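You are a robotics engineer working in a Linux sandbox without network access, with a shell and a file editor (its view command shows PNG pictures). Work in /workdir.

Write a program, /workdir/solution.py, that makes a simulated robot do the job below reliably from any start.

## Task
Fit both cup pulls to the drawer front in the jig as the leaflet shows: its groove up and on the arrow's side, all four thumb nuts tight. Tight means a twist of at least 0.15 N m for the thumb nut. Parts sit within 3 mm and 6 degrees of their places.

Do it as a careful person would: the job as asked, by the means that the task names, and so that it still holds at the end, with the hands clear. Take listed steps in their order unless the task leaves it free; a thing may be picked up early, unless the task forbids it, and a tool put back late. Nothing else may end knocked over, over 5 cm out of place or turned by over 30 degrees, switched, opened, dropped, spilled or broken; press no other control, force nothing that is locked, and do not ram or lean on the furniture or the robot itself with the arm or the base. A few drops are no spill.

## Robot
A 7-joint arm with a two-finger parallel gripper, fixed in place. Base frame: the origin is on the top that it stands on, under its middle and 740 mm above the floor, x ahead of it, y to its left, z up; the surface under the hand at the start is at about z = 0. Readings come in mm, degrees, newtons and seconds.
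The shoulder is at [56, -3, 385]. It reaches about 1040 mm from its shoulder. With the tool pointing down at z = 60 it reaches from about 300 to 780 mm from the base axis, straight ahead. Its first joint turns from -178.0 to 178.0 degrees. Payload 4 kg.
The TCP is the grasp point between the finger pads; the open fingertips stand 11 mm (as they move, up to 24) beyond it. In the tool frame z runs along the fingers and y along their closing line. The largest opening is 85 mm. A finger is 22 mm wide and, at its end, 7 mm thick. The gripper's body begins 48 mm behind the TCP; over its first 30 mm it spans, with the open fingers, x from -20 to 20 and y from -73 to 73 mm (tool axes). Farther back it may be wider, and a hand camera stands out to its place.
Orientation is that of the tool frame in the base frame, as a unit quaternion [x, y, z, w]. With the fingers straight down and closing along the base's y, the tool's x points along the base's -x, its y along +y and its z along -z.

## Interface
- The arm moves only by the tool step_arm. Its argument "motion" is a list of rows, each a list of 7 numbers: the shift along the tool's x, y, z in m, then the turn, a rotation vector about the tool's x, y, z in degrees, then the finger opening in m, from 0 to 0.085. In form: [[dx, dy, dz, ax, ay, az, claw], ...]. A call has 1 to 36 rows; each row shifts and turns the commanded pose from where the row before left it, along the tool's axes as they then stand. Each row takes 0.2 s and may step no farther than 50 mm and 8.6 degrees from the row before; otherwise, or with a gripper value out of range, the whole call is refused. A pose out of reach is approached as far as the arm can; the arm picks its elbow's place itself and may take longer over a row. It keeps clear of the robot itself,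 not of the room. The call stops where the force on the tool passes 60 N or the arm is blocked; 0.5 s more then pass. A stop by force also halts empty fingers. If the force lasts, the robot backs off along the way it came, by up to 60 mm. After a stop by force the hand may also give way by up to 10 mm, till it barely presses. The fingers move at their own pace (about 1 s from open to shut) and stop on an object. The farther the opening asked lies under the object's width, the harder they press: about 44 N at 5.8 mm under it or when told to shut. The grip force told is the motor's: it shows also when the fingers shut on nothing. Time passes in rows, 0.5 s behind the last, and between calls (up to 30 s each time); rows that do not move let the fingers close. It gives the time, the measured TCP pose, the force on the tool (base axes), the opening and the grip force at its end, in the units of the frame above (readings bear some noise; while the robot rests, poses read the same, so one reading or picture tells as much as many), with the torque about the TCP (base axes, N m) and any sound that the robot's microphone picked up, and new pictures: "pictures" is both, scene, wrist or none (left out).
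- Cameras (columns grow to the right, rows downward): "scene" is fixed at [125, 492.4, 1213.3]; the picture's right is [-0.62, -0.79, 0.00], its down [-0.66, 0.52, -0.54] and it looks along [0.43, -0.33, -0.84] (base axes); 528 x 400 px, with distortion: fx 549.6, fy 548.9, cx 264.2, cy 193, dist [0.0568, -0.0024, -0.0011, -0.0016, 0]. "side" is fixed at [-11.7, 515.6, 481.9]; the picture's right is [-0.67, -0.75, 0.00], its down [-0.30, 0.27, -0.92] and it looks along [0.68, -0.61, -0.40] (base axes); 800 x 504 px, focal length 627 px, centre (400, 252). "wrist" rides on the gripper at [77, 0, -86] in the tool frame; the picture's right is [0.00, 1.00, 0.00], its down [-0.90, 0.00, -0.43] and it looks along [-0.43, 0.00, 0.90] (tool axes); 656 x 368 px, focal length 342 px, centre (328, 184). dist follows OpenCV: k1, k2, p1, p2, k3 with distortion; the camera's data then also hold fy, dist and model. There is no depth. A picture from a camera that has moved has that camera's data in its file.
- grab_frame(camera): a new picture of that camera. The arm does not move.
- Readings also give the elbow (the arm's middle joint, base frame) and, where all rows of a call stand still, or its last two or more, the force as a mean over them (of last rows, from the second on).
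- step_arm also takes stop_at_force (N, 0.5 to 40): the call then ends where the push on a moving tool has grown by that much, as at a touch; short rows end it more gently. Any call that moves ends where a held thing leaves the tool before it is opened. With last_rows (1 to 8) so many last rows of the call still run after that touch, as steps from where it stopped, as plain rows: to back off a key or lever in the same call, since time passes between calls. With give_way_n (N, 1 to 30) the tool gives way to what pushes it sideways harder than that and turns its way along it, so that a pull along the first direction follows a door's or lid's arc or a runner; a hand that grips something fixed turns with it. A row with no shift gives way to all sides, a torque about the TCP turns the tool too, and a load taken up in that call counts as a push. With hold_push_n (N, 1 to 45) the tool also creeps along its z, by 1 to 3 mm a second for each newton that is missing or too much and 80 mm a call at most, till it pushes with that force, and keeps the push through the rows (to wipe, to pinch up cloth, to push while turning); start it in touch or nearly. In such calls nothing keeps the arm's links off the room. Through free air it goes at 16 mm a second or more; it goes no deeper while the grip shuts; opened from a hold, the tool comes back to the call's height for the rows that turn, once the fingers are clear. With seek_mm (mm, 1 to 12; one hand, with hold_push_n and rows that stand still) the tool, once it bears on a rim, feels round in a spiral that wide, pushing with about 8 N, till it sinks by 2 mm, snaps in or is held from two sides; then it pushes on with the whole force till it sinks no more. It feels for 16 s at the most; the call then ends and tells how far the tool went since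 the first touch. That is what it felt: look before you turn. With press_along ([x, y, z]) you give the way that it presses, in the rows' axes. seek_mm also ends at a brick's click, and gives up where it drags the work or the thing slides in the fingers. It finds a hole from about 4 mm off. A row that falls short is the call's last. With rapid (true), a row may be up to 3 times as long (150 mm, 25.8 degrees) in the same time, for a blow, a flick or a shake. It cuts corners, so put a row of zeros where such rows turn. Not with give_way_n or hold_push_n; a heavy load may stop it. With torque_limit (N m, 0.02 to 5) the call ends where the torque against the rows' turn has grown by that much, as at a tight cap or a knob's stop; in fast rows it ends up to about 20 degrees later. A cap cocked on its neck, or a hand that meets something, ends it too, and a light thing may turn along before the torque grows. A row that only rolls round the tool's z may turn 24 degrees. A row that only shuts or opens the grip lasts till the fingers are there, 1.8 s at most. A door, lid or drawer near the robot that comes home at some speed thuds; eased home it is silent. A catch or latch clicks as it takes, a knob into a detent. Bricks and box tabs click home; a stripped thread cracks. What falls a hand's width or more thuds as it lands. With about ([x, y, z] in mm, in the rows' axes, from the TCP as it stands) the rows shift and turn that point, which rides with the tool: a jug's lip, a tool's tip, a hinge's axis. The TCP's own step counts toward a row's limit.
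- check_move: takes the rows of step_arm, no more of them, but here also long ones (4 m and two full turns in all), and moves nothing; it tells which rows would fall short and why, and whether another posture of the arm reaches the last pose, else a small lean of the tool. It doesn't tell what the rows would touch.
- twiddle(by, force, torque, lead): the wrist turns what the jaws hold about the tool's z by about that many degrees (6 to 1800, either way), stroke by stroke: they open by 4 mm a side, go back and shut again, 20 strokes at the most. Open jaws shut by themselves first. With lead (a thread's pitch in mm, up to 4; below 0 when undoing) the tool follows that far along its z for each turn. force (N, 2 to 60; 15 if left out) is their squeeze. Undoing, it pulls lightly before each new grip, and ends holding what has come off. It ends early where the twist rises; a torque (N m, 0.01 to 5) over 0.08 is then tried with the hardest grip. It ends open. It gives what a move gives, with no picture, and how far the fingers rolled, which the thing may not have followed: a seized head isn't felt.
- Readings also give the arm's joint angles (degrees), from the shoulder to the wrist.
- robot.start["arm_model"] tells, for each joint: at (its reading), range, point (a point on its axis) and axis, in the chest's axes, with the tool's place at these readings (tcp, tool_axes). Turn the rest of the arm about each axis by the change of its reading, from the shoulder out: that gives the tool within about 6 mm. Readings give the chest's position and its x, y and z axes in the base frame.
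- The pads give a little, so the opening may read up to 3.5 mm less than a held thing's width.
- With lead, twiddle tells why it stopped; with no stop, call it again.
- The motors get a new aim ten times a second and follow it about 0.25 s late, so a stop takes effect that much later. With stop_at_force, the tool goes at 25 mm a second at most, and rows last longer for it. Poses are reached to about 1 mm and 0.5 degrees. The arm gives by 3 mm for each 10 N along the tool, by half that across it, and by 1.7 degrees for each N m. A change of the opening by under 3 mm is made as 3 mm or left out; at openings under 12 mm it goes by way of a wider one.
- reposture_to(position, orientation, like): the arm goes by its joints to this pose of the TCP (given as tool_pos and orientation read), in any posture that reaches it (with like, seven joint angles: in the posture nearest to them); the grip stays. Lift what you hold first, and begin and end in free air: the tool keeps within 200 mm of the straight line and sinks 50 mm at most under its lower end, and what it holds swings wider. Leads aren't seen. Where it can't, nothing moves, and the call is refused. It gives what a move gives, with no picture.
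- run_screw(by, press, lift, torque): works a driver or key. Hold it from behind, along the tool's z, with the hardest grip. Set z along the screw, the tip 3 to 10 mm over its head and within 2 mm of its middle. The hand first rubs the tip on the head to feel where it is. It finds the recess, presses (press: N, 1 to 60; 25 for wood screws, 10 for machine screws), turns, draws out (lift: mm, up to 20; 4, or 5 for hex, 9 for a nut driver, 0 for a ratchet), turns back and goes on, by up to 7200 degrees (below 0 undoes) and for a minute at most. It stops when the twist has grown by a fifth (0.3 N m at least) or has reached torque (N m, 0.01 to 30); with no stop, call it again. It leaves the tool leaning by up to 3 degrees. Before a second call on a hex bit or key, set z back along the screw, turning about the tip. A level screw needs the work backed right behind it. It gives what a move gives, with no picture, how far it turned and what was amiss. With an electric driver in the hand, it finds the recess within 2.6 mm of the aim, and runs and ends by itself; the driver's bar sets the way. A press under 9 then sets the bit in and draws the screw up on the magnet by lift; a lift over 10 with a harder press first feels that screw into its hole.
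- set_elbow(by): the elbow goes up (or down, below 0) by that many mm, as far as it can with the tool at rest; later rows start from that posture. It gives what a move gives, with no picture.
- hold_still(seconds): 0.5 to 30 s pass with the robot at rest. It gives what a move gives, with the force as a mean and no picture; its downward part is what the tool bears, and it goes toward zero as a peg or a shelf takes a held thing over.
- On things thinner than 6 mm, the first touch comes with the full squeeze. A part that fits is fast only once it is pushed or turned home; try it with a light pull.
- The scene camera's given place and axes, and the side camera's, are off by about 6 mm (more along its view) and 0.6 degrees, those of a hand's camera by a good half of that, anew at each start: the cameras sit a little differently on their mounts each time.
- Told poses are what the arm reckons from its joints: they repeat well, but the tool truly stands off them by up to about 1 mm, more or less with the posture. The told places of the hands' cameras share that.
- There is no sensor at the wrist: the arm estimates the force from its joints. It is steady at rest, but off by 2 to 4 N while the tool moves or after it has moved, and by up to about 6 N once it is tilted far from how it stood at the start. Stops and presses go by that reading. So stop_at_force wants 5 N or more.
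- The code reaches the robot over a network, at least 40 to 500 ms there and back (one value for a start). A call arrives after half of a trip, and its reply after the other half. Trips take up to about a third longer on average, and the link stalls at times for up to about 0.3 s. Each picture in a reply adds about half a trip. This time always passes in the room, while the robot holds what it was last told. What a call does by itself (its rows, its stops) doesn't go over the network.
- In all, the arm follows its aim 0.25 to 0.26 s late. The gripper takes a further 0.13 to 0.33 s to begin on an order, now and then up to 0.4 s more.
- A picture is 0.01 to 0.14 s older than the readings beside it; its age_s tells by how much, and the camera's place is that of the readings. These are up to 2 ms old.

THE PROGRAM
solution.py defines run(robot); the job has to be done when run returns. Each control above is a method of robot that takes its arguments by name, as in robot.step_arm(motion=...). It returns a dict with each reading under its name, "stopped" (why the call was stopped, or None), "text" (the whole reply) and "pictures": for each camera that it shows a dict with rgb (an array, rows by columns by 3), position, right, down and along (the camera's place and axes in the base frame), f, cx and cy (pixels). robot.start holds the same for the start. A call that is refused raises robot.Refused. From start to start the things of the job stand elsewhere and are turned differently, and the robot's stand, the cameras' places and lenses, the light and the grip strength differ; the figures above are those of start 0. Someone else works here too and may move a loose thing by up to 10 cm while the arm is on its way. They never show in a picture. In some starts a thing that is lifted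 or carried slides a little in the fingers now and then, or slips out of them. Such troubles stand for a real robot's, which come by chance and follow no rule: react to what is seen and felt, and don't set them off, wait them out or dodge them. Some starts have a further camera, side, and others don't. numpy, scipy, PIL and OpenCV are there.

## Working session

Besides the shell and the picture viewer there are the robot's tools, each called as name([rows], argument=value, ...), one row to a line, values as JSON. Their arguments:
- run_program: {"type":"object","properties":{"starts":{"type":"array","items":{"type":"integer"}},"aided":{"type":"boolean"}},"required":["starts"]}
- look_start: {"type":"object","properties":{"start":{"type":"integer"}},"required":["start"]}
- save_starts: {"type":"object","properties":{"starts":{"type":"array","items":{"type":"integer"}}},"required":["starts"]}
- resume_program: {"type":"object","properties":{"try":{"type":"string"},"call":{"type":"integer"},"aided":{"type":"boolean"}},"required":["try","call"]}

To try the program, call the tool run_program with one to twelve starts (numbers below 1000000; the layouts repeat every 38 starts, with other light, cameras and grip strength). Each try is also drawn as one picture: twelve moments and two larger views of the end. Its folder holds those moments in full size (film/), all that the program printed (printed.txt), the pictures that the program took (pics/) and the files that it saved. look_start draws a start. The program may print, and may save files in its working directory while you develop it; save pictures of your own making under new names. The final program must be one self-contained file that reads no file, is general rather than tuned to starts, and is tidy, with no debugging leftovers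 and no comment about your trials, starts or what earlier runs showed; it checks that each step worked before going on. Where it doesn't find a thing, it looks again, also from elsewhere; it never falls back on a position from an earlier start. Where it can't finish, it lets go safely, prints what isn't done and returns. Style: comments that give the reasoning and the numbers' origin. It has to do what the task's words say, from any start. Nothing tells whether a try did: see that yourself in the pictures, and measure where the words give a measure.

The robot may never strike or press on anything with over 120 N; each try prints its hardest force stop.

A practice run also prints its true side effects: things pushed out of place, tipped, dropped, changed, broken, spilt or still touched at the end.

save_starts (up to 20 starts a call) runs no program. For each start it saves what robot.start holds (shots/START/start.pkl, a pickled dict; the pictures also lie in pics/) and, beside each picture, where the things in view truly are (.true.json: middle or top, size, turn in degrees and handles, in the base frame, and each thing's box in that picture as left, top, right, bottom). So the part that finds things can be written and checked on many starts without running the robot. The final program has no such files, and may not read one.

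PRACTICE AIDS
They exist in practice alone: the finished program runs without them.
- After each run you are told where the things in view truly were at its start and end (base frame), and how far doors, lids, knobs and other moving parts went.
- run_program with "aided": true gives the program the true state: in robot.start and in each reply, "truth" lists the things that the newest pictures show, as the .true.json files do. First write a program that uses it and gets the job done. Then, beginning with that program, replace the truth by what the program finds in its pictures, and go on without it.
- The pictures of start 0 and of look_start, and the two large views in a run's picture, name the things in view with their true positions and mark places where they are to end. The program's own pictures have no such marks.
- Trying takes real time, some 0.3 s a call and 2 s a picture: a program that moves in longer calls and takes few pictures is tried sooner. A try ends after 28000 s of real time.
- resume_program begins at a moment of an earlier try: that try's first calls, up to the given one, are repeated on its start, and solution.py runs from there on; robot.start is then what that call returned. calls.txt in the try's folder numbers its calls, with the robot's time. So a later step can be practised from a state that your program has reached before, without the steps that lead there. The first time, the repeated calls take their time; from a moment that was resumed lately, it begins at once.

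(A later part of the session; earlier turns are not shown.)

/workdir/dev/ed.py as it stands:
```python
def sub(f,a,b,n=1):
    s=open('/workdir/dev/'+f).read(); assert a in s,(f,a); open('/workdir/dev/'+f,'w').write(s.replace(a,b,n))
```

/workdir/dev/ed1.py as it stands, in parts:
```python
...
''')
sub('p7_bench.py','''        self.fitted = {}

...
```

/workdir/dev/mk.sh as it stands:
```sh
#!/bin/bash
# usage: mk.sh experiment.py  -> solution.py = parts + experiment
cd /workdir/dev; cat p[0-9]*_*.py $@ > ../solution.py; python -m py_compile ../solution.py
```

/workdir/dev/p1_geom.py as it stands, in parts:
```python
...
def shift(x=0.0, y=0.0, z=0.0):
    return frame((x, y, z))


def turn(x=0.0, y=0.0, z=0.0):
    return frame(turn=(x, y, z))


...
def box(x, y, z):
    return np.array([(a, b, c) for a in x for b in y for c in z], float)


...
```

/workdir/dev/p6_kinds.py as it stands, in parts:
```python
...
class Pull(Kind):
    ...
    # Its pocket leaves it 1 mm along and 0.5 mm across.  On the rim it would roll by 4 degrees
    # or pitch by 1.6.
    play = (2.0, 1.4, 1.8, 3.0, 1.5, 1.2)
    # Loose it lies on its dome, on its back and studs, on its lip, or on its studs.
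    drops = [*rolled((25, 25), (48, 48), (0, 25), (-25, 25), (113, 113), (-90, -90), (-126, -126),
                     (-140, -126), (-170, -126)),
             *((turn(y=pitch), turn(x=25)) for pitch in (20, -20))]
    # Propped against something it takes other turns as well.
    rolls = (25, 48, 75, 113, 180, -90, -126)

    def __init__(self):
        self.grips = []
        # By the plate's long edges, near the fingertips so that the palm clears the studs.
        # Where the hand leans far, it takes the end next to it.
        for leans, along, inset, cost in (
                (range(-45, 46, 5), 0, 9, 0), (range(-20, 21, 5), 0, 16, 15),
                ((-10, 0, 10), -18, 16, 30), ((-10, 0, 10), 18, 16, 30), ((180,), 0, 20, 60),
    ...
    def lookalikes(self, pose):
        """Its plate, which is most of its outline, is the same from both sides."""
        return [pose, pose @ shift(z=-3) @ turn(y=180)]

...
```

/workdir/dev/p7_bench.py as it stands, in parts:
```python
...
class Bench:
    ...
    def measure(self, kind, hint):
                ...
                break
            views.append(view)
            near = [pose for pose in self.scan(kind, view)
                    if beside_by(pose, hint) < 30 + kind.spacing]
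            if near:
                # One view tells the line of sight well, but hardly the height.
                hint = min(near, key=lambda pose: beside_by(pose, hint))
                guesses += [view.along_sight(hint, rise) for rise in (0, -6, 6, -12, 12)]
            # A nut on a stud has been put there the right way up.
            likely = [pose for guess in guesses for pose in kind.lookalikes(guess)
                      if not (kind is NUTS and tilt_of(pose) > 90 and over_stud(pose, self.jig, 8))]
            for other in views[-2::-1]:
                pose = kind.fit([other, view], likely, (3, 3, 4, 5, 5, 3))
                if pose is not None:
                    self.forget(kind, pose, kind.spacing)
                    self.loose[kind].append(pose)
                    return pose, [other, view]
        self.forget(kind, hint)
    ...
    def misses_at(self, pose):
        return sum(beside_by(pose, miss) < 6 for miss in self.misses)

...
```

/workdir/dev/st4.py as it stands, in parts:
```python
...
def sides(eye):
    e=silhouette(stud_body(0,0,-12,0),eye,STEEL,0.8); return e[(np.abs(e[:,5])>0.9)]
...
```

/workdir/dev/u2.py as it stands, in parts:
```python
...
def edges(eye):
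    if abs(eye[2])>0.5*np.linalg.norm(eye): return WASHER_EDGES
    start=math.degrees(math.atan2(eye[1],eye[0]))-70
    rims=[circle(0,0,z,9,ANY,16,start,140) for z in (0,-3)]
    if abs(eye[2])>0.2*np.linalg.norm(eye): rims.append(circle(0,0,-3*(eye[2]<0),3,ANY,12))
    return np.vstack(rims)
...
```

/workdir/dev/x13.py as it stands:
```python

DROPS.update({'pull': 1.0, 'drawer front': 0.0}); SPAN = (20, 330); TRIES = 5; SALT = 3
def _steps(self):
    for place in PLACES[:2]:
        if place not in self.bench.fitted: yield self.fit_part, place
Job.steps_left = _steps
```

```bash
cd /workdir/dev; cat > /tmp/e.py <<'E'
from ed import sub
sub('p6_kinds.py','''        """Its plate, which is most of its outline, is the same from both sides."""
        return [pose, pose @ shift(z=-3) @ turn(y=180)]''','''        """Its plate, which is most of its outline, is the same after any half turn."""
        return [pose @ shift(z=-1.5) @ half @ shift(z=1.5)
                for half in (turn(), turn(x=180), turn(y=180), turn(z=180))]''')
sub('p6_kinds.py','rolls = (25, 48, 75, 113, 180, -90, -126)','rolls = (25, 48, 75, 113, 145, 180, -90, -126)')
sub('p7_bench.py','''            # A nut on a stud has been put there the right way up.
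''','''            # Where it was reached for in vain, a fit may have caught on a neighbour's edges.
            if self.misses_at(hint):
                guesses += [shift(*by) @ hint for by in box((-5, 5), (-5, 5), (-5, 5))]
            # A nut on a stud has been put there the right way up.
''')
E
PYTHONPATH=.:$PYTHONPATH python /tmp/e.py; sed -i 's/ TRIES = 5;//' x13.py; ./mk.sh x9.py x13.py xl.py; grep -n "def lookalikes" -A6 p6_kinds.py
```

```text
55:    def lookalikes(self, pose):
56-        """The poses that one picture may not tell from this one."""
57-        return [pose]
58-
59-    def find_dropped(self, view, jig):
60-        """Parts in stances that only a fall brings about, and that other things may mimic."""
61-        return []
--
155:    def lookalikes(self, pose):
156-        """Its plate, which is most of its outline, is the same after any half turn."""
157-        return [pose @ shift(z=-1.5) @ half @ shift(z=1.5)
158-                for half in (turn(), turn(x=180), turn(y=180), turn(z=180))]
159-
160-    def find(self, view, jig):
161-        stances = [shift(z=REST_Z), shift(z=PLATE_Z),
--
298:    def lookalikes(self, pose):
299-        """Its head is the same either way up, and the bore in the collar mimics a tilt."""
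300-        head = pose @ shift(z=-self.rim / 2)
301-        return [stance @ turn(x=roll) @ shift(z=self.rim / 2)
302-                for stance in (head, shift(*head[:3, 3])) for roll in (0, 180)]
303-
304-    def find(self, view, jig):
```

run_program(starts=[13,22,23,1,2,4,6,10,24,26,28,36], aided=true)

```text
start 13: the program ran to its end; ended at 382 s after 115 calls; force stops 0; side effects: none; picture: runs/047_start13/film.png
truly, at the start (base frame, mm): drawer front middle [600.0, -143.0, 27.0], turned -180.0 degrees; copper cup pull middle [865.0, -90.0, 41.0], turned -180.0 degrees; copper cup pull middle [865.0, 25.0, 41.0], turned -180.0 degrees; thick washer middle [365.0, -110.0, 19.0], turned -180.0 degrees; thick washer middle [305.0, -110.0, 19.0], turned -180.0 degrees; thick washer middle [365.0, -55.0, 19.0], turned -180.0 degrees; thick washer middle [305.0, -55.0, 19.0], turned -180.0 degrees; thumb nut middle [365.0, 15.0, 16.0], turned 180.0 degrees; thumb nut middle [305.0, 15.0, 16.0], turned 180.0 degrees; thumb nut middle [365.0, 75.0, 16.0], turned 180.0 degrees; thumb nut middle [305.0, 75.0, 16.0], turned 180.0 degrees; pull jig middle [600.0, -40.0, 32.0], turned -180.0 degrees; drawer project board middle [600.0, -20.0, 19.0], turned -180.0 degrees; drawer leaflet middle [611.0, -338.0, 133.0], turned 176.0 degrees
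truly, at the end (base frame, mm): drawer front middle [600.0, -145.0, 27.0], turned 179.0 degrees; copper cup pull middle [675.0, -40.0, 57.0], turned -180.0 degrees; copper cup pull middle [525.0, -40.0, 57.0], turned 179.0 degrees; thick washer middle [365.0, -110.0, 19.0], turned 180.0 degrees; thick washer middle [305.0, -110.0, 19.0], turned 180.0 degrees; thick washer middle [365.0, -55.0, 19.0], turned 180.0 degrees; thick washer middle [305.0, -55.0, 19.0], turned 180.0 degrees; thumb nut middle [365.0, 15.0, 16.0], turned 180.0 degrees; thumb nut middle [305.0, 15.0, 16.0], turned 180.0 degrees; thumb nut middle [365.0, 75.0, 16.0], turned 180.0 degrees; thumb nut middle [305.0, 75.0, 16.0], turned 180.0 degrees; pull jig middle [600.0, -40.0, 32.0], turned 180.0 degrees; drawer project board middle [600.0, -20.0, 19.0], turned 180.0 degrees
(DROP pull). (DROP pull). the pull isn't seen where it was. the pull isn't seen where it was. Done.

start 22: the program ran to its end; ended at 405 s after 101 calls; force stops 0; side effects: none; picture: runs/047_start22/film.png
truly, at the start (base frame, mm): drawer front middle [650.0, -143.0, 27.0], turned -180.0 degrees; copper cup pull middle [915.0, -90.0, 41.0], turned -180.0 degrees; copper cup pull middle [915.0, 25.0, 41.0], turned -180.0 degrees; thick washer middle [415.0, -110.0, 19.0], turned -180.0 degrees; thick washer middle [355.0, -110.0, 19.0], turned -180.0 degrees; thick washer middle [415.0, -55.0, 19.0], turned -180.0 degrees; thick washer middle [355.0, -55.0, 19.0], turned -180.0 degrees; thumb nut middle [415.0, 15.0, 16.0], turned 180.0 degrees; thumb nut middle [355.0, 15.0, 16.0], turned 180.0 degrees; thumb nut middle [415.0, 75.0, 16.0], turned 180.0 degrees; thumb nut middle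 [355.0, 75.0, 16.0], turned 180.0 degrees; pull jig middle [650.0, -40.0, 32.0], turned -180.0 degrees; drawer project board middle [650.0, -20.0, 19.0], turned -180.0 degrees
truly, at the end (base frame, mm): drawer front middle [650.0, -143.0, 27.0], turned -180.0 degrees; copper cup pull middle [575.0, -40.0, 57.0], turned 180.0 degrees; copper cup pull middle [725.0, -40.0, 57.0], turned 180.0 degrees; thick washer middle [415.0, -110.0, 19.0], turned 180.0 degrees; thick washer middle [355.0, -110.0, 19.0], turned 180.0 degrees; thick washer middle [415.0, -55.0, 19.0], turned 180.0 degrees; thick washer middle [355.0, -55.0, 19.0], turned 180.0 degrees; thumb nut middle [415.0, 15.0, 16.0], turned 180.0 degrees; thumb nut middle [355.0, 15.0, 16.0], turned 180.0 degrees; thumb nut middle [415.0, 75.0, 16.0], turned 180.0 degrees; thumb nut middle [355.0, 75.0, 16.0], turned 180.0 degrees; pull jig middle [650.0, -40.0, 32.0], turned 180.0 degrees; drawer project board middle [650.0, -20.0, 19.0], turned 180.0 degrees
(DROP pull). (DROP pull). the pull isn't seen where it was. Done.

start 23: the program ran to its end; ended at 478 s after 150 calls; force stops 0; side effects: none; picture: runs/047_start23/film.png
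truly, at the start (base frame, mm): drawer front middle [650.0, -193.0, 27.0], turned -180.0 degrees; copper cup pull middle [915.0, -140.0, 41.0], turned -180.0 degrees; copper cup pull middle [915.0, -25.0, 41.0], turned -180.0 degrees; thick washer middle [415.0, -160.0, 19.0], turned -180.0 degrees; thick washer middle [355.0, -160.0, 19.0], turned -180.0 degrees; thick washer middle [415.0, -105.0, 19.0], turned -180.0 degrees; thick washer middle [355.0, -105.0, 19.0], turned -180.0 degrees; thumb nut middle [415.0, -35.0, 16.0], turned 180.0 degrees; thumb nut middle [355.0, -35.0, 16.0], turned 180.0 degrees; thumb nut middle [428.0, 37.0, 16.0], turned 158.0 degrees; thumb nut middle [355.0, 25.0, 16.0], turned 180.0 degrees; drawer leaflet middle [728.0, -396.0, 133.0], turned -168.0 degrees
truly, at the end (base frame, mm): drawer front middle [650.0, -193.0, 27.0], turned 180.0 degrees; copper cup pull middle [576.0, -90.0, 57.0], turned -180.0 degrees; copper cup pull middle [726.0, -90.0, 57.0], turned -180.0 degrees; thick washer middle [415.0, -160.0, 19.0], turned -180.0 degrees; thick washer middle [355.0, -160.0, 19.0], turned -180.0 degrees; thick washer middle [415.0, -105.0, 19.0], turned -180.0 degrees; thick washer middle [355.0, -105.0, 19.0], turned -180.0 degrees; thumb nut middle [415.0, -35.0, 16.0], turned -180.0 degrees; thumb nut middle [355.0, -35.0, 16.0], turned -180.0 degrees; thumb nut middle [428.0, 37.0, 16.0], turned 158.0 degrees; thumb nut middle [355.0, 25.0, 16.0], turned -180.0 degrees; pull jig middle [650.0, -90.0, 32.0], turned -180.0 degrees; drawer project board middle [650.0, -70.0, 19.0], turned -180.0 degrees
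(DROP pull). the pull isn't seen where it was. (DROP pull). the pull isn't seen where it was. the pull isn't seen where it was. Done.

start 1: the program ran to its end; ended at 281 s after 81 calls; force stops 0; side effects: none; picture: runs/047_start1/film.png
truly, at the start (base frame, mm): drawer front middle [650.0, -93.0, 27.0], turned -180.0 degrees; copper cup pull middle [915.0, -40.0, 41.0], turned -180.0 degrees; copper cup pull middle [915.0, 75.0, 41.0], turned -180.0 degrees; thick washer middle [415.0, -60.0, 19.0], turned -180.0 degrees; thick washer middle [355.0, -60.0, 19.0], turned -180.0 degrees; thick washer middle [415.0, -5.0, 19.0], turned -180.0 degrees; thick washer middle [355.0, -5.0, 19.0], turned -180.0 degrees; thumb nut middle [415.0, 65.0, 16.0], turned 180.0 degrees; thumb nut middle [355.0, 65.0, 16.0], turned 180.0 degrees; thumb nut middle [398.0, 141.0, 16.0], turned -94.0 degrees; thumb nut middle [355.0, 125.0, 16.0], turned 180.0 degrees; drawer leaflet middle [688.0, -314.0, 133.0], turned 178.0 degrees
truly, at the end (base frame, mm): drawer front middle [650.0, -94.0, 27.0], turned 179.0 degrees; copper cup pull middle [725.0, 10.0, 57.0], turned -180.0 degrees; copper cup pull middle [575.0, 10.0, 57.0], turned -180.0 degrees; thick washer middle [415.0, -60.0, 19.0], turned -180.0 degrees; thick washer middle [355.0, -60.0, 19.0], turned -180.0 degrees; thick washer middle [415.0, -5.0, 19.0], turned -180.0 degrees; thick washer middle [355.0, -5.0, 19.0], turned -180.0 degrees; thumb nut middle [415.0, 65.0, 16.0], turned -180.0 degrees; thumb nut middle [355.0, 65.0, 16.0], turned -180.0 degrees; thumb nut middle [398.0, 141.0, 16.0], turned -94.0 degrees; thumb nut middle [355.0, 125.0, 16.0], turned -180.0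 degrees; pull jig middle [650.0, 10.0, 32.0], turned -180.0 degrees; drawer project board middle [650.0, 30.0, 19.0], turned -180.0 degrees
(DROP pull). (DROP pull). Done.

start 2: the program ran to its end; ended at 349 s after 101 calls; force stops 0; side effects: none; picture: runs/047_start2/film.png
truly, at the start (base frame, mm): drawer front middle [650.0, -143.0, 27.0], turned -180.0 degrees; copper cup pull middle [915.0, -90.0, 41.0], turned -180.0 degrees; copper cup pull middle [915.0, 25.0, 41.0], turned -180.0 degrees; thick washer middle [415.0, -110.0, 19.0], turned -180.0 degrees; thick washer middle [355.0, -110.0, 19.0], turned -180.0 degrees; thick washer middle [415.0, -55.0, 19.0], turned -180.0 degrees; thick washer middle [355.0, -55.0, 19.0], turned -180.0 degrees; thumb nut middle [415.0, 15.0, 16.0], turned 180.0 degrees; thumb nut middle [355.0, 15.0, 16.0], turned 180.0 degrees; thumb nut middle [417.0, 60.0, 16.0], turned 44.0 degrees; thumb nut middle [355.0, 75.0, 16.0], turned 180.0 degrees; pull jig middle [650.0, -40.0, 32.0], turned -180.0 degrees; drawer project board middle [650.0, -20.0, 19.0], turned -180.0 degrees
truly, at the end (base frame, mm): drawer front middle [650.0, -144.0, 27.0], turned 179.0 degrees; copper cup pull middle [725.0, -40.0, 57.0], turned -180.0 degrees; copper cup pull middle [576.0, -40.0, 57.0], turned -180.0 degrees; thick washer middle [415.0, -110.0, 19.0], turned 180.0 degrees; thick washer middle [355.0, -110.0, 19.0], turned 180.0 degrees; thick washer middle [415.0, -55.0, 19.0], turned 180.0 degrees; thick washer middle [355.0, -55.0, 19.0], turned 180.0 degrees; thumb nut middle [415.0, 15.0, 16.0], turned 180.0 degrees; thumb nut middle [355.0, 15.0, 16.0], turned 180.0 degrees; thumb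 nut middle [417.0, 60.0, 16.0], turned 44.0 degrees; thumb nut middle [355.0, 75.0, 16.0], turned 180.0 degrees; pull jig middle [650.0, -40.0, 32.0], turned 180.0 degrees; drawer project board middle [650.0, -20.0, 19.0], turned 180.0 degrees
(DROP pull). (DROP pull). the pull isn't seen where it was. the pull isn't seen where it was. Done.

start 4: the program ran to its end; ended at 259 s after 77 calls; force stops 0; side effects: none; picture: runs/047_start4/film.png
truly, at the start (base frame, mm): drawer front middle [600.0, -193.0, 27.0], turned -180.0 degrees; copper cup pull middle [865.0, -140.0, 41.0], turned -180.0 degrees; copper cup pull middle [865.0, -25.0, 41.0], turned -180.0 degrees; thick washer middle [365.0, -160.0, 19.0], turned -180.0 degrees; thick washer middle [305.0, -160.0, 19.0], turned -180.0 degrees; thick washer middle [365.0, -105.0, 19.0], turned -180.0 degrees; thick washer middle [305.0, -105.0, 19.0], turned -180.0 degrees; thumb nut middle [365.0, -35.0, 16.0], turned 180.0 degrees; thumb nut middle [305.0, -35.0, 16.0], turned 180.0 degrees; thumb nut middle [365.0, 25.0, 16.0], turned 180.0 degrees; thumb nut middle [305.0, 25.0, 16.0], turned 180.0 degrees; drawer leaflet middle [596.0, -410.0, 133.0], turned 162.0 degrees
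truly, at the end (base frame, mm): drawer front middle [600.0, -194.0, 27.0], turned 179.0 degrees; copper cup pull middle [675.0, -89.0, 57.0], turned -180.0 degrees; copper cup pull middle [525.0, -90.0, 57.0], turned -180.0 degrees; thick washer middle [365.0, -160.0, 19.0], turned -180.0 degrees; thick washer middle [305.0, -160.0, 19.0], turned -180.0 degrees; thick washer middle [365.0, -105.0, 19.0], turned -180.0 degrees; thick washer middle [305.0, -105.0, 19.0], turned -180.0 degrees; thumb nut middle [365.0, -35.0, 16.0], turned -180.0 degrees; thumb nut middle [305.0, -35.0, 16.0], turned -180.0 degrees; thumb nut middle [365.0, 25.0, 16.0], turned -180.0 degrees; thumb nut middle [305.0, 25.0, 16.0], turned -180.0 degrees; pull jig middle [600.0, -90.0, 32.0], turned -180.0 degrees; drawer project board middle [600.0, -70.0, 19.0], turned -180.0 degrees
(DROP pull). (DROP pull). Done.

start 6: the program ran to its end; ended at 276 s after 80 calls; force stops 0; side effects: none; picture: runs/047_start6/film.png
truly, at the start (base frame, mm): drawer front middle [600.0, -43.0, 27.0], turned -180.0 degrees; copper cup pull middle [865.0, 10.0, 41.0], turned -180.0 degrees; copper cup pull middle [865.0, 125.0, 41.0], turned -180.0 degrees; thick washer middle [365.0, -10.0, 19.0], turned -180.0 degrees; thick washer middle [305.0, -10.0, 19.0], turned -180.0 degrees; thick washer middle [365.0, 45.0, 19.0], turned -180.0 degrees; thick washer middle [305.0, 45.0, 19.0], turned -180.0 degrees; thumb nut middle [365.0, 115.0, 16.0], turned 180.0 degrees; thumb nut middle [305.0, 115.0, 16.0], turned 180.0 degrees; thumb nut middle [357.0, 167.0, 16.0], turned -13.0 degrees; thumb nut middle [305.0, 175.0, 16.0], turned 180.0 degrees; pull jig middle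 [600.0, 60.0, 32.0], turned -180.0 degrees; drawer project board middle [600.0, 80.0, 19.0], turned -180.0 degrees; drawer leaflet middle [662.0, -225.0, 133.0], turned -177.0 degrees
truly, at the end (base frame, mm): drawer front middle [600.0, -43.0, 27.0], turned -180.0 degrees; copper cup pull middle [526.0, 60.0, 57.0], turned -180.0 degrees; copper cup pull middle [675.0, 60.0, 57.0], turned 180.0 degrees; thick washer middle [365.0, -10.0, 19.0], turned 180.0 degrees; thick washer middle [305.0, -10.0, 19.0], turned 180.0 degrees; thick washer middle [365.0, 45.0, 19.0], turned 180.0 degrees; thick washer middle [305.0, 45.0, 19.0], turned -180.0 degrees; thumb nut middle [365.0, 115.0, 16.0], turned -180.0 degrees; thumb nut middle [305.0, 115.0, 16.0], turned -180.0 degrees; thumb nut middle [357.0, 167.0, 16.0], turned -13.0 degrees; thumb nut middle [305.0, 175.0, 16.0], turned -180.0 degrees; pull jig middle [600.0, 60.0, 32.0], turned -180.0 degrees; drawer project board middle [600.0, 80.0, 19.0], turned -180.0 degrees
(DROP pull). (DROP pull). Done.

start 10: the program ran to its end; ended at 645 s after 182 calls; force stops 0; side effects: none; picture: runs/047_start10/film.png
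truly, at the start (base frame, mm): drawer front middle [600.0, -193.0, 27.0], turned -180.0 degrees; copper cup pull middle [865.0, -140.0, 41.0], turned -180.0 degrees; copper cup pull middle [865.0, -25.0, 41.0], turned -180.0 degrees; thick washer middle [365.0, -160.0, 19.0], turned -180.0 degrees; thick washer middle [305.0, -160.0, 19.0], turned -180.0 degrees; thick washer middle [365.0, -105.0, 19.0], turned -180.0 degrees; thick washer middle [305.0, -105.0, 19.0], turned -180.0 degrees; thumb nut middle [382.0, -18.0, 16.0], turned 133.0 degrees; thumb nut middle [305.0, -35.0, 16.0], turned 180.0 degrees; thumb nut middle [365.0, 25.0, 16.0], turned 180.0 degrees; thumb nut middle [305.0, 25.0, 16.0], turned 180.0 degrees
truly, at the end (base frame, mm): drawer front middle [600.0, -193.0, 27.0], turned -180.0 degrees; copper cup pull middle [676.0, -90.0, 57.0], turned 180.0 degrees; copper cup pull middle [525.0, -90.0, 57.0], turned -180.0 degrees; thick washer middle [365.0, -160.0, 19.0], turned -180.0 degrees; thick washer middle [305.0, -160.0, 19.0], turned -180.0 degrees; thick washer middle [365.0, -105.0, 19.0], turned -180.0 degrees; thick washer middle [305.0, -105.0, 19.0], turned -180.0 degrees; thumb nut middle [382.0, -18.0, 16.0], turned 133.0 degrees; thumb nut middle [305.0, -35.0, 16.0], turned -180.0 degrees; thumb nut middle [365.0, 25.0, 16.0], turned -180.0 degrees; thumb nut middle [305.0, 25.0, 16.0], turned -180.0 degrees; pull jig middle [601.0, -90.0, 32.0], turned -180.0 degrees; drawer project board middle [600.0, -70.0, 19.0], turned -180.0 degrees
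(DROP pull). (stopped in row 1: the held thing left the tool; the commanded pose is now the measured one). (DROP pull). (stopped in row 6: the held thing left the tool; the commanded pose is now the measured one). the pull isn't seen where it was. (stopped in row 4: the held thing left the tool; the commanded pose is now the measured one). Done.

start 24: the program ran to its end; ended at 270 s after 89 calls; force stops 0; side effects: none; picture: runs/047_start24/film.png
truly, at the start (base frame, mm): drawer front middle [650.0, -193.0, 27.0], turned -180.0 degrees; copper cup pull middle [915.0, -140.0, 41.0], turned -180.0 degrees; copper cup pull middle [915.0, -25.0, 41.0], turned -180.0 degrees; thick washer middle [415.0, -160.0, 19.0], turned -180.0 degrees; thick washer middle [355.0, -160.0, 19.0], turned -180.0 degrees; thick washer middle [415.0, -105.0, 19.0], turned -180.0 degrees; thick washer middle [355.0, -105.0, 19.0], turned -180.0 degrees; thumb nut middle [411.0, -20.0, 16.0], turned 5.0 degrees; thumb nut middle [355.0, -35.0, 16.0], turned 180.0 degrees; thumb nut middle [415.0, 25.0, 16.0], turned 180.0 degrees; thumb nut middle [337.0, 9.0, 16.0], turned -75.0 degrees; drawer leaflet middle [627.0, -383.0, 133.0], turned 175.0 degrees; pull jig middle [650.0, -90.0, 32.0], turned -180.0 degrees; drawer project board middle [650.0, -70.0, 19.0], turned -180.0 degrees
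truly, at the end (base frame, mm): drawer front middle [650.0, -193.0, 27.0], turned -180.0 degrees; copper cup pull middle [725.0, -91.0, 57.0], turned -180.0 degrees; copper cup pull middle [576.0, -90.0, 57.0], turned -180.0 degrees; thick washer middle [415.0, -160.0, 19.0], turned -180.0 degrees; thick washer middle [355.0, -160.0, 19.0], turned -180.0 degrees; thick washer middle [415.0, -105.0, 19.0], turned -180.0 degrees; thick washer middle [355.0, -105.0, 19.0], turned -180.0 degrees; thumb nut middle [411.0, -20.0, 16.0], turned 5.0 degrees; thumb nut middle [355.0, -35.0, 16.0], turned -180.0 degrees; thumb nut middle [415.0, 25.0, 16.0], turned -180.0 degrees; thumb nut middle [337.0, 9.0, 16.0], turned -75.0 degrees; pull jig middle [650.0, -90.0, 32.0], turned 180.0 degrees; drawer project board middle [650.0, -70.0, 19.0], turned -180.0 degrees
(DROP pull). (DROP pull). Done.

start 26: the program ran to its end; ended at 326 s after 98 calls; force stops 0; side effects: none; picture: runs/047_start26/film.png
truly, at the start (base frame, mm): drawer front middle [650.0, -143.0, 27.0], turned -180.0 degrees; copper cup pull middle [915.0, -90.0, 41.0], turned -180.0 degrees; copper cup pull middle [915.0, 25.0, 41.0], turned -180.0 degrees; thick washer middle [415.0, -110.0, 19.0], turned -180.0 degrees; thick washer middle [355.0, -110.0, 19.0], turned -180.0 degrees; thick washer middle [415.0, -55.0, 19.0], turned -180.0 degrees; thick washer middle [355.0, -55.0, 19.0], turned -180.0 degrees; thumb nut middle [415.0, 15.0, 16.0], turned 180.0 degrees; thumb nut middle [355.0, 15.0, 16.0], turned 180.0 degrees; thumb nut middle [415.0, 75.0, 16.0], turned 180.0 degrees; thumb nut middle [355.0, 75.0, 16.0], turned 180.0 degrees
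truly, at the end (base frame, mm): drawer front middle [650.0, -149.0, 27.0], turned 176.0 degrees; copper cup pull middle [576.0, -40.0, 57.0], turned 180.0 degrees; copper cup pull middle [726.0, -40.0, 57.0], turned -180.0 degrees; thick washer middle [415.0, -110.0, 19.0], turned -180.0 degrees; thick washer middle [355.0, -110.0, 19.0], turned -180.0 degrees; thick washer middle [415.0, -55.0, 19.0], turned -180.0 degrees; thick washer middle [355.0, -55.0, 19.0], turned -180.0 degrees; thumb nut middle [415.0, 15.0, 16.0], turned -180.0 degrees; thumb nut middle [355.0, 15.0, 16.0], turned -180.0 degrees; thumb nut middle [415.0, 75.0, 16.0], turned -180.0 degrees; thumb nut middle [355.0, 75.0, 16.0], turned -180.0 degrees; pull jig middle [650.0, -40.0, 32.0], turned -180.0 degrees; drawer project board middle [650.0, -20.0, 19.0], turned -180.0 degrees
(DROP pull). the pull isn't seen where it was. (stopped in row 1: the held thing left the tool; the commanded pose is now the measured one). (DROP pull). Done.

start 28: the program ran to its end; ended at 246 s after 85 calls; force stops 0; side effects: none; picture: runs/047_start28/film.png
truly, at the start (base frame, mm): drawer front middle [600.0, -143.0, 27.0], turned -180.0 degrees; copper cup pull middle [865.0, -90.0, 41.0], turned -180.0 degrees; copper cup pull middle [865.0, 25.0, 41.0], turned -180.0 degrees; thick washer middle [365.0, -110.0, 19.0], turned -180.0 degrees; thick washer middle [305.0, -110.0, 19.0], turned -180.0 degrees; thick washer middle [365.0, -55.0, 19.0], turned -180.0 degrees; thick washer middle [305.0, -55.0, 19.0], turned -180.0 degrees; thumb nut middle [373.0, 9.0, 16.0], turned -94.0 degrees; thumb nut middle [305.0, 15.0, 16.0], turned 180.0 degrees; thumb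 nut middle [380.0, 80.0, 16.0], turned -92.0 degrees; thumb nut middle [305.0, 75.0, 16.0], turned 180.0 degrees; pull jig middle [600.0, -40.0, 32.0], turned -180.0 degrees; drawer project board middle [600.0, -20.0, 19.0], turned -180.0 degrees; drawer leaflet middle [487.0, -332.0, 133.0], turned 174.0 degrees
truly, at the end (base frame, mm): drawer front middle [600.0, -143.0, 27.0], turned -180.0 degrees; copper cup pull middle [676.0, -40.0, 57.0], turned 180.0 degrees; copper cup pull middle [525.0, -39.0, 57.0], turned -180.0 degrees; thick washer middle [365.0, -110.0, 19.0], turned 180.0 degrees; thick washer middle [305.0, -110.0, 19.0], turned -180.0 degrees; thick washer middle [365.0, -55.0, 19.0], turned -180.0 degrees; thick washer middle [305.0, -55.0, 19.0], turned -180.0 degrees; thumb nut middle [373.0, 9.0, 16.0], turned -94.0 degrees; thumb nut middle [305.0, 15.0, 16.0], turned -180.0 degrees; thumb nut middle [380.0, 80.0, 16.0], turned -92.0 degrees; thumb nut middle [305.0, 75.0, 16.0], turned -180.0 degrees; pull jig middle [600.0, -40.0, 32.0], turned 180.0 degrees; drawer project board middle [600.0, -20.0, 19.0], turned -180.0 degrees
(DROP pull). (DROP pull). Done.

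start 36: the program ran to its end; ended at 289 s after 94 calls; force stops 0; side effects: none; picture: runs/047_start36/film.png
truly, at the start (base frame, mm): drawer front middle [600.0, -143.0, 27.0], turned -180.0 degrees; copper cup pull middle [865.0, -90.0, 41.0], turned -180.0 degrees; copper cup pull middle [865.0, 25.0, 41.0], turned -180.0 degrees; thick washer middle [365.0, -110.0, 19.0], turned -180.0 degrees; thick washer middle [305.0, -110.0, 19.0], turned -180.0 degrees; thick washer middle [365.0, -55.0, 19.0], turned -180.0 degrees; thick washer middle [305.0, -55.0, 19.0], turned -180.0 degrees; thumb nut middle [375.0, 33.0, 16.0], turned -35.0 degrees; thumb nut middle [305.0, 15.0, 16.0], turned 180.0 degrees; thumb nut middle [365.0, 75.0, 16.0], turned 180.0 degrees; thumb nut middle [305.0, 75.0, 16.0], turned 180.0 degrees; pull jig middle [600.0, -40.0, 32.0], turned -180.0 degrees; drawer project board middle [600.0, -20.0, 19.0], turned -180.0 degrees; drawer leaflet middle [566.0, -329.0, 133.0], turned 172.0 degrees
truly, at the end (base frame, mm): drawer front middle [600.0, -144.0, 27.0], turned 179.0 degrees; copper cup pull middle [675.0, -40.0, 57.0], turned 180.0 degrees; copper cup pull middle [524.0, -39.0, 57.0], turned 180.0 degrees; thick washer middle [365.0, -110.0, 19.0], turned 180.0 degrees; thick washer middle [305.0, -110.0, 19.0], turned 180.0 degrees; thick washer middle [365.0, -55.0, 19.0], turned 180.0 degrees; thick washer middle [305.0, -55.0, 19.0], turned 180.0 degrees; thumb nut middle [375.0, 33.0, 16.0], turned -35.0 degrees; thumb nut middle [305.0, 15.0, 16.0], turned 180.0 degrees; thumb nut middle [365.0, 75.0, 16.0], turned 180.0 degrees; thumb nut middle [305.0, 75.0, 16.0], turned 180.0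 degrees; pull jig middle [599.0, -39.0, 32.0], turned 180.0 degrees; drawer project board middle [600.0, -20.0, 19.0], turned 180.0 degrees
(DROP pull). (DROP pull). Done.
```

```bash
cd /workdir/dev; ./mk.sh xl.py
```

```text
(no output)
```

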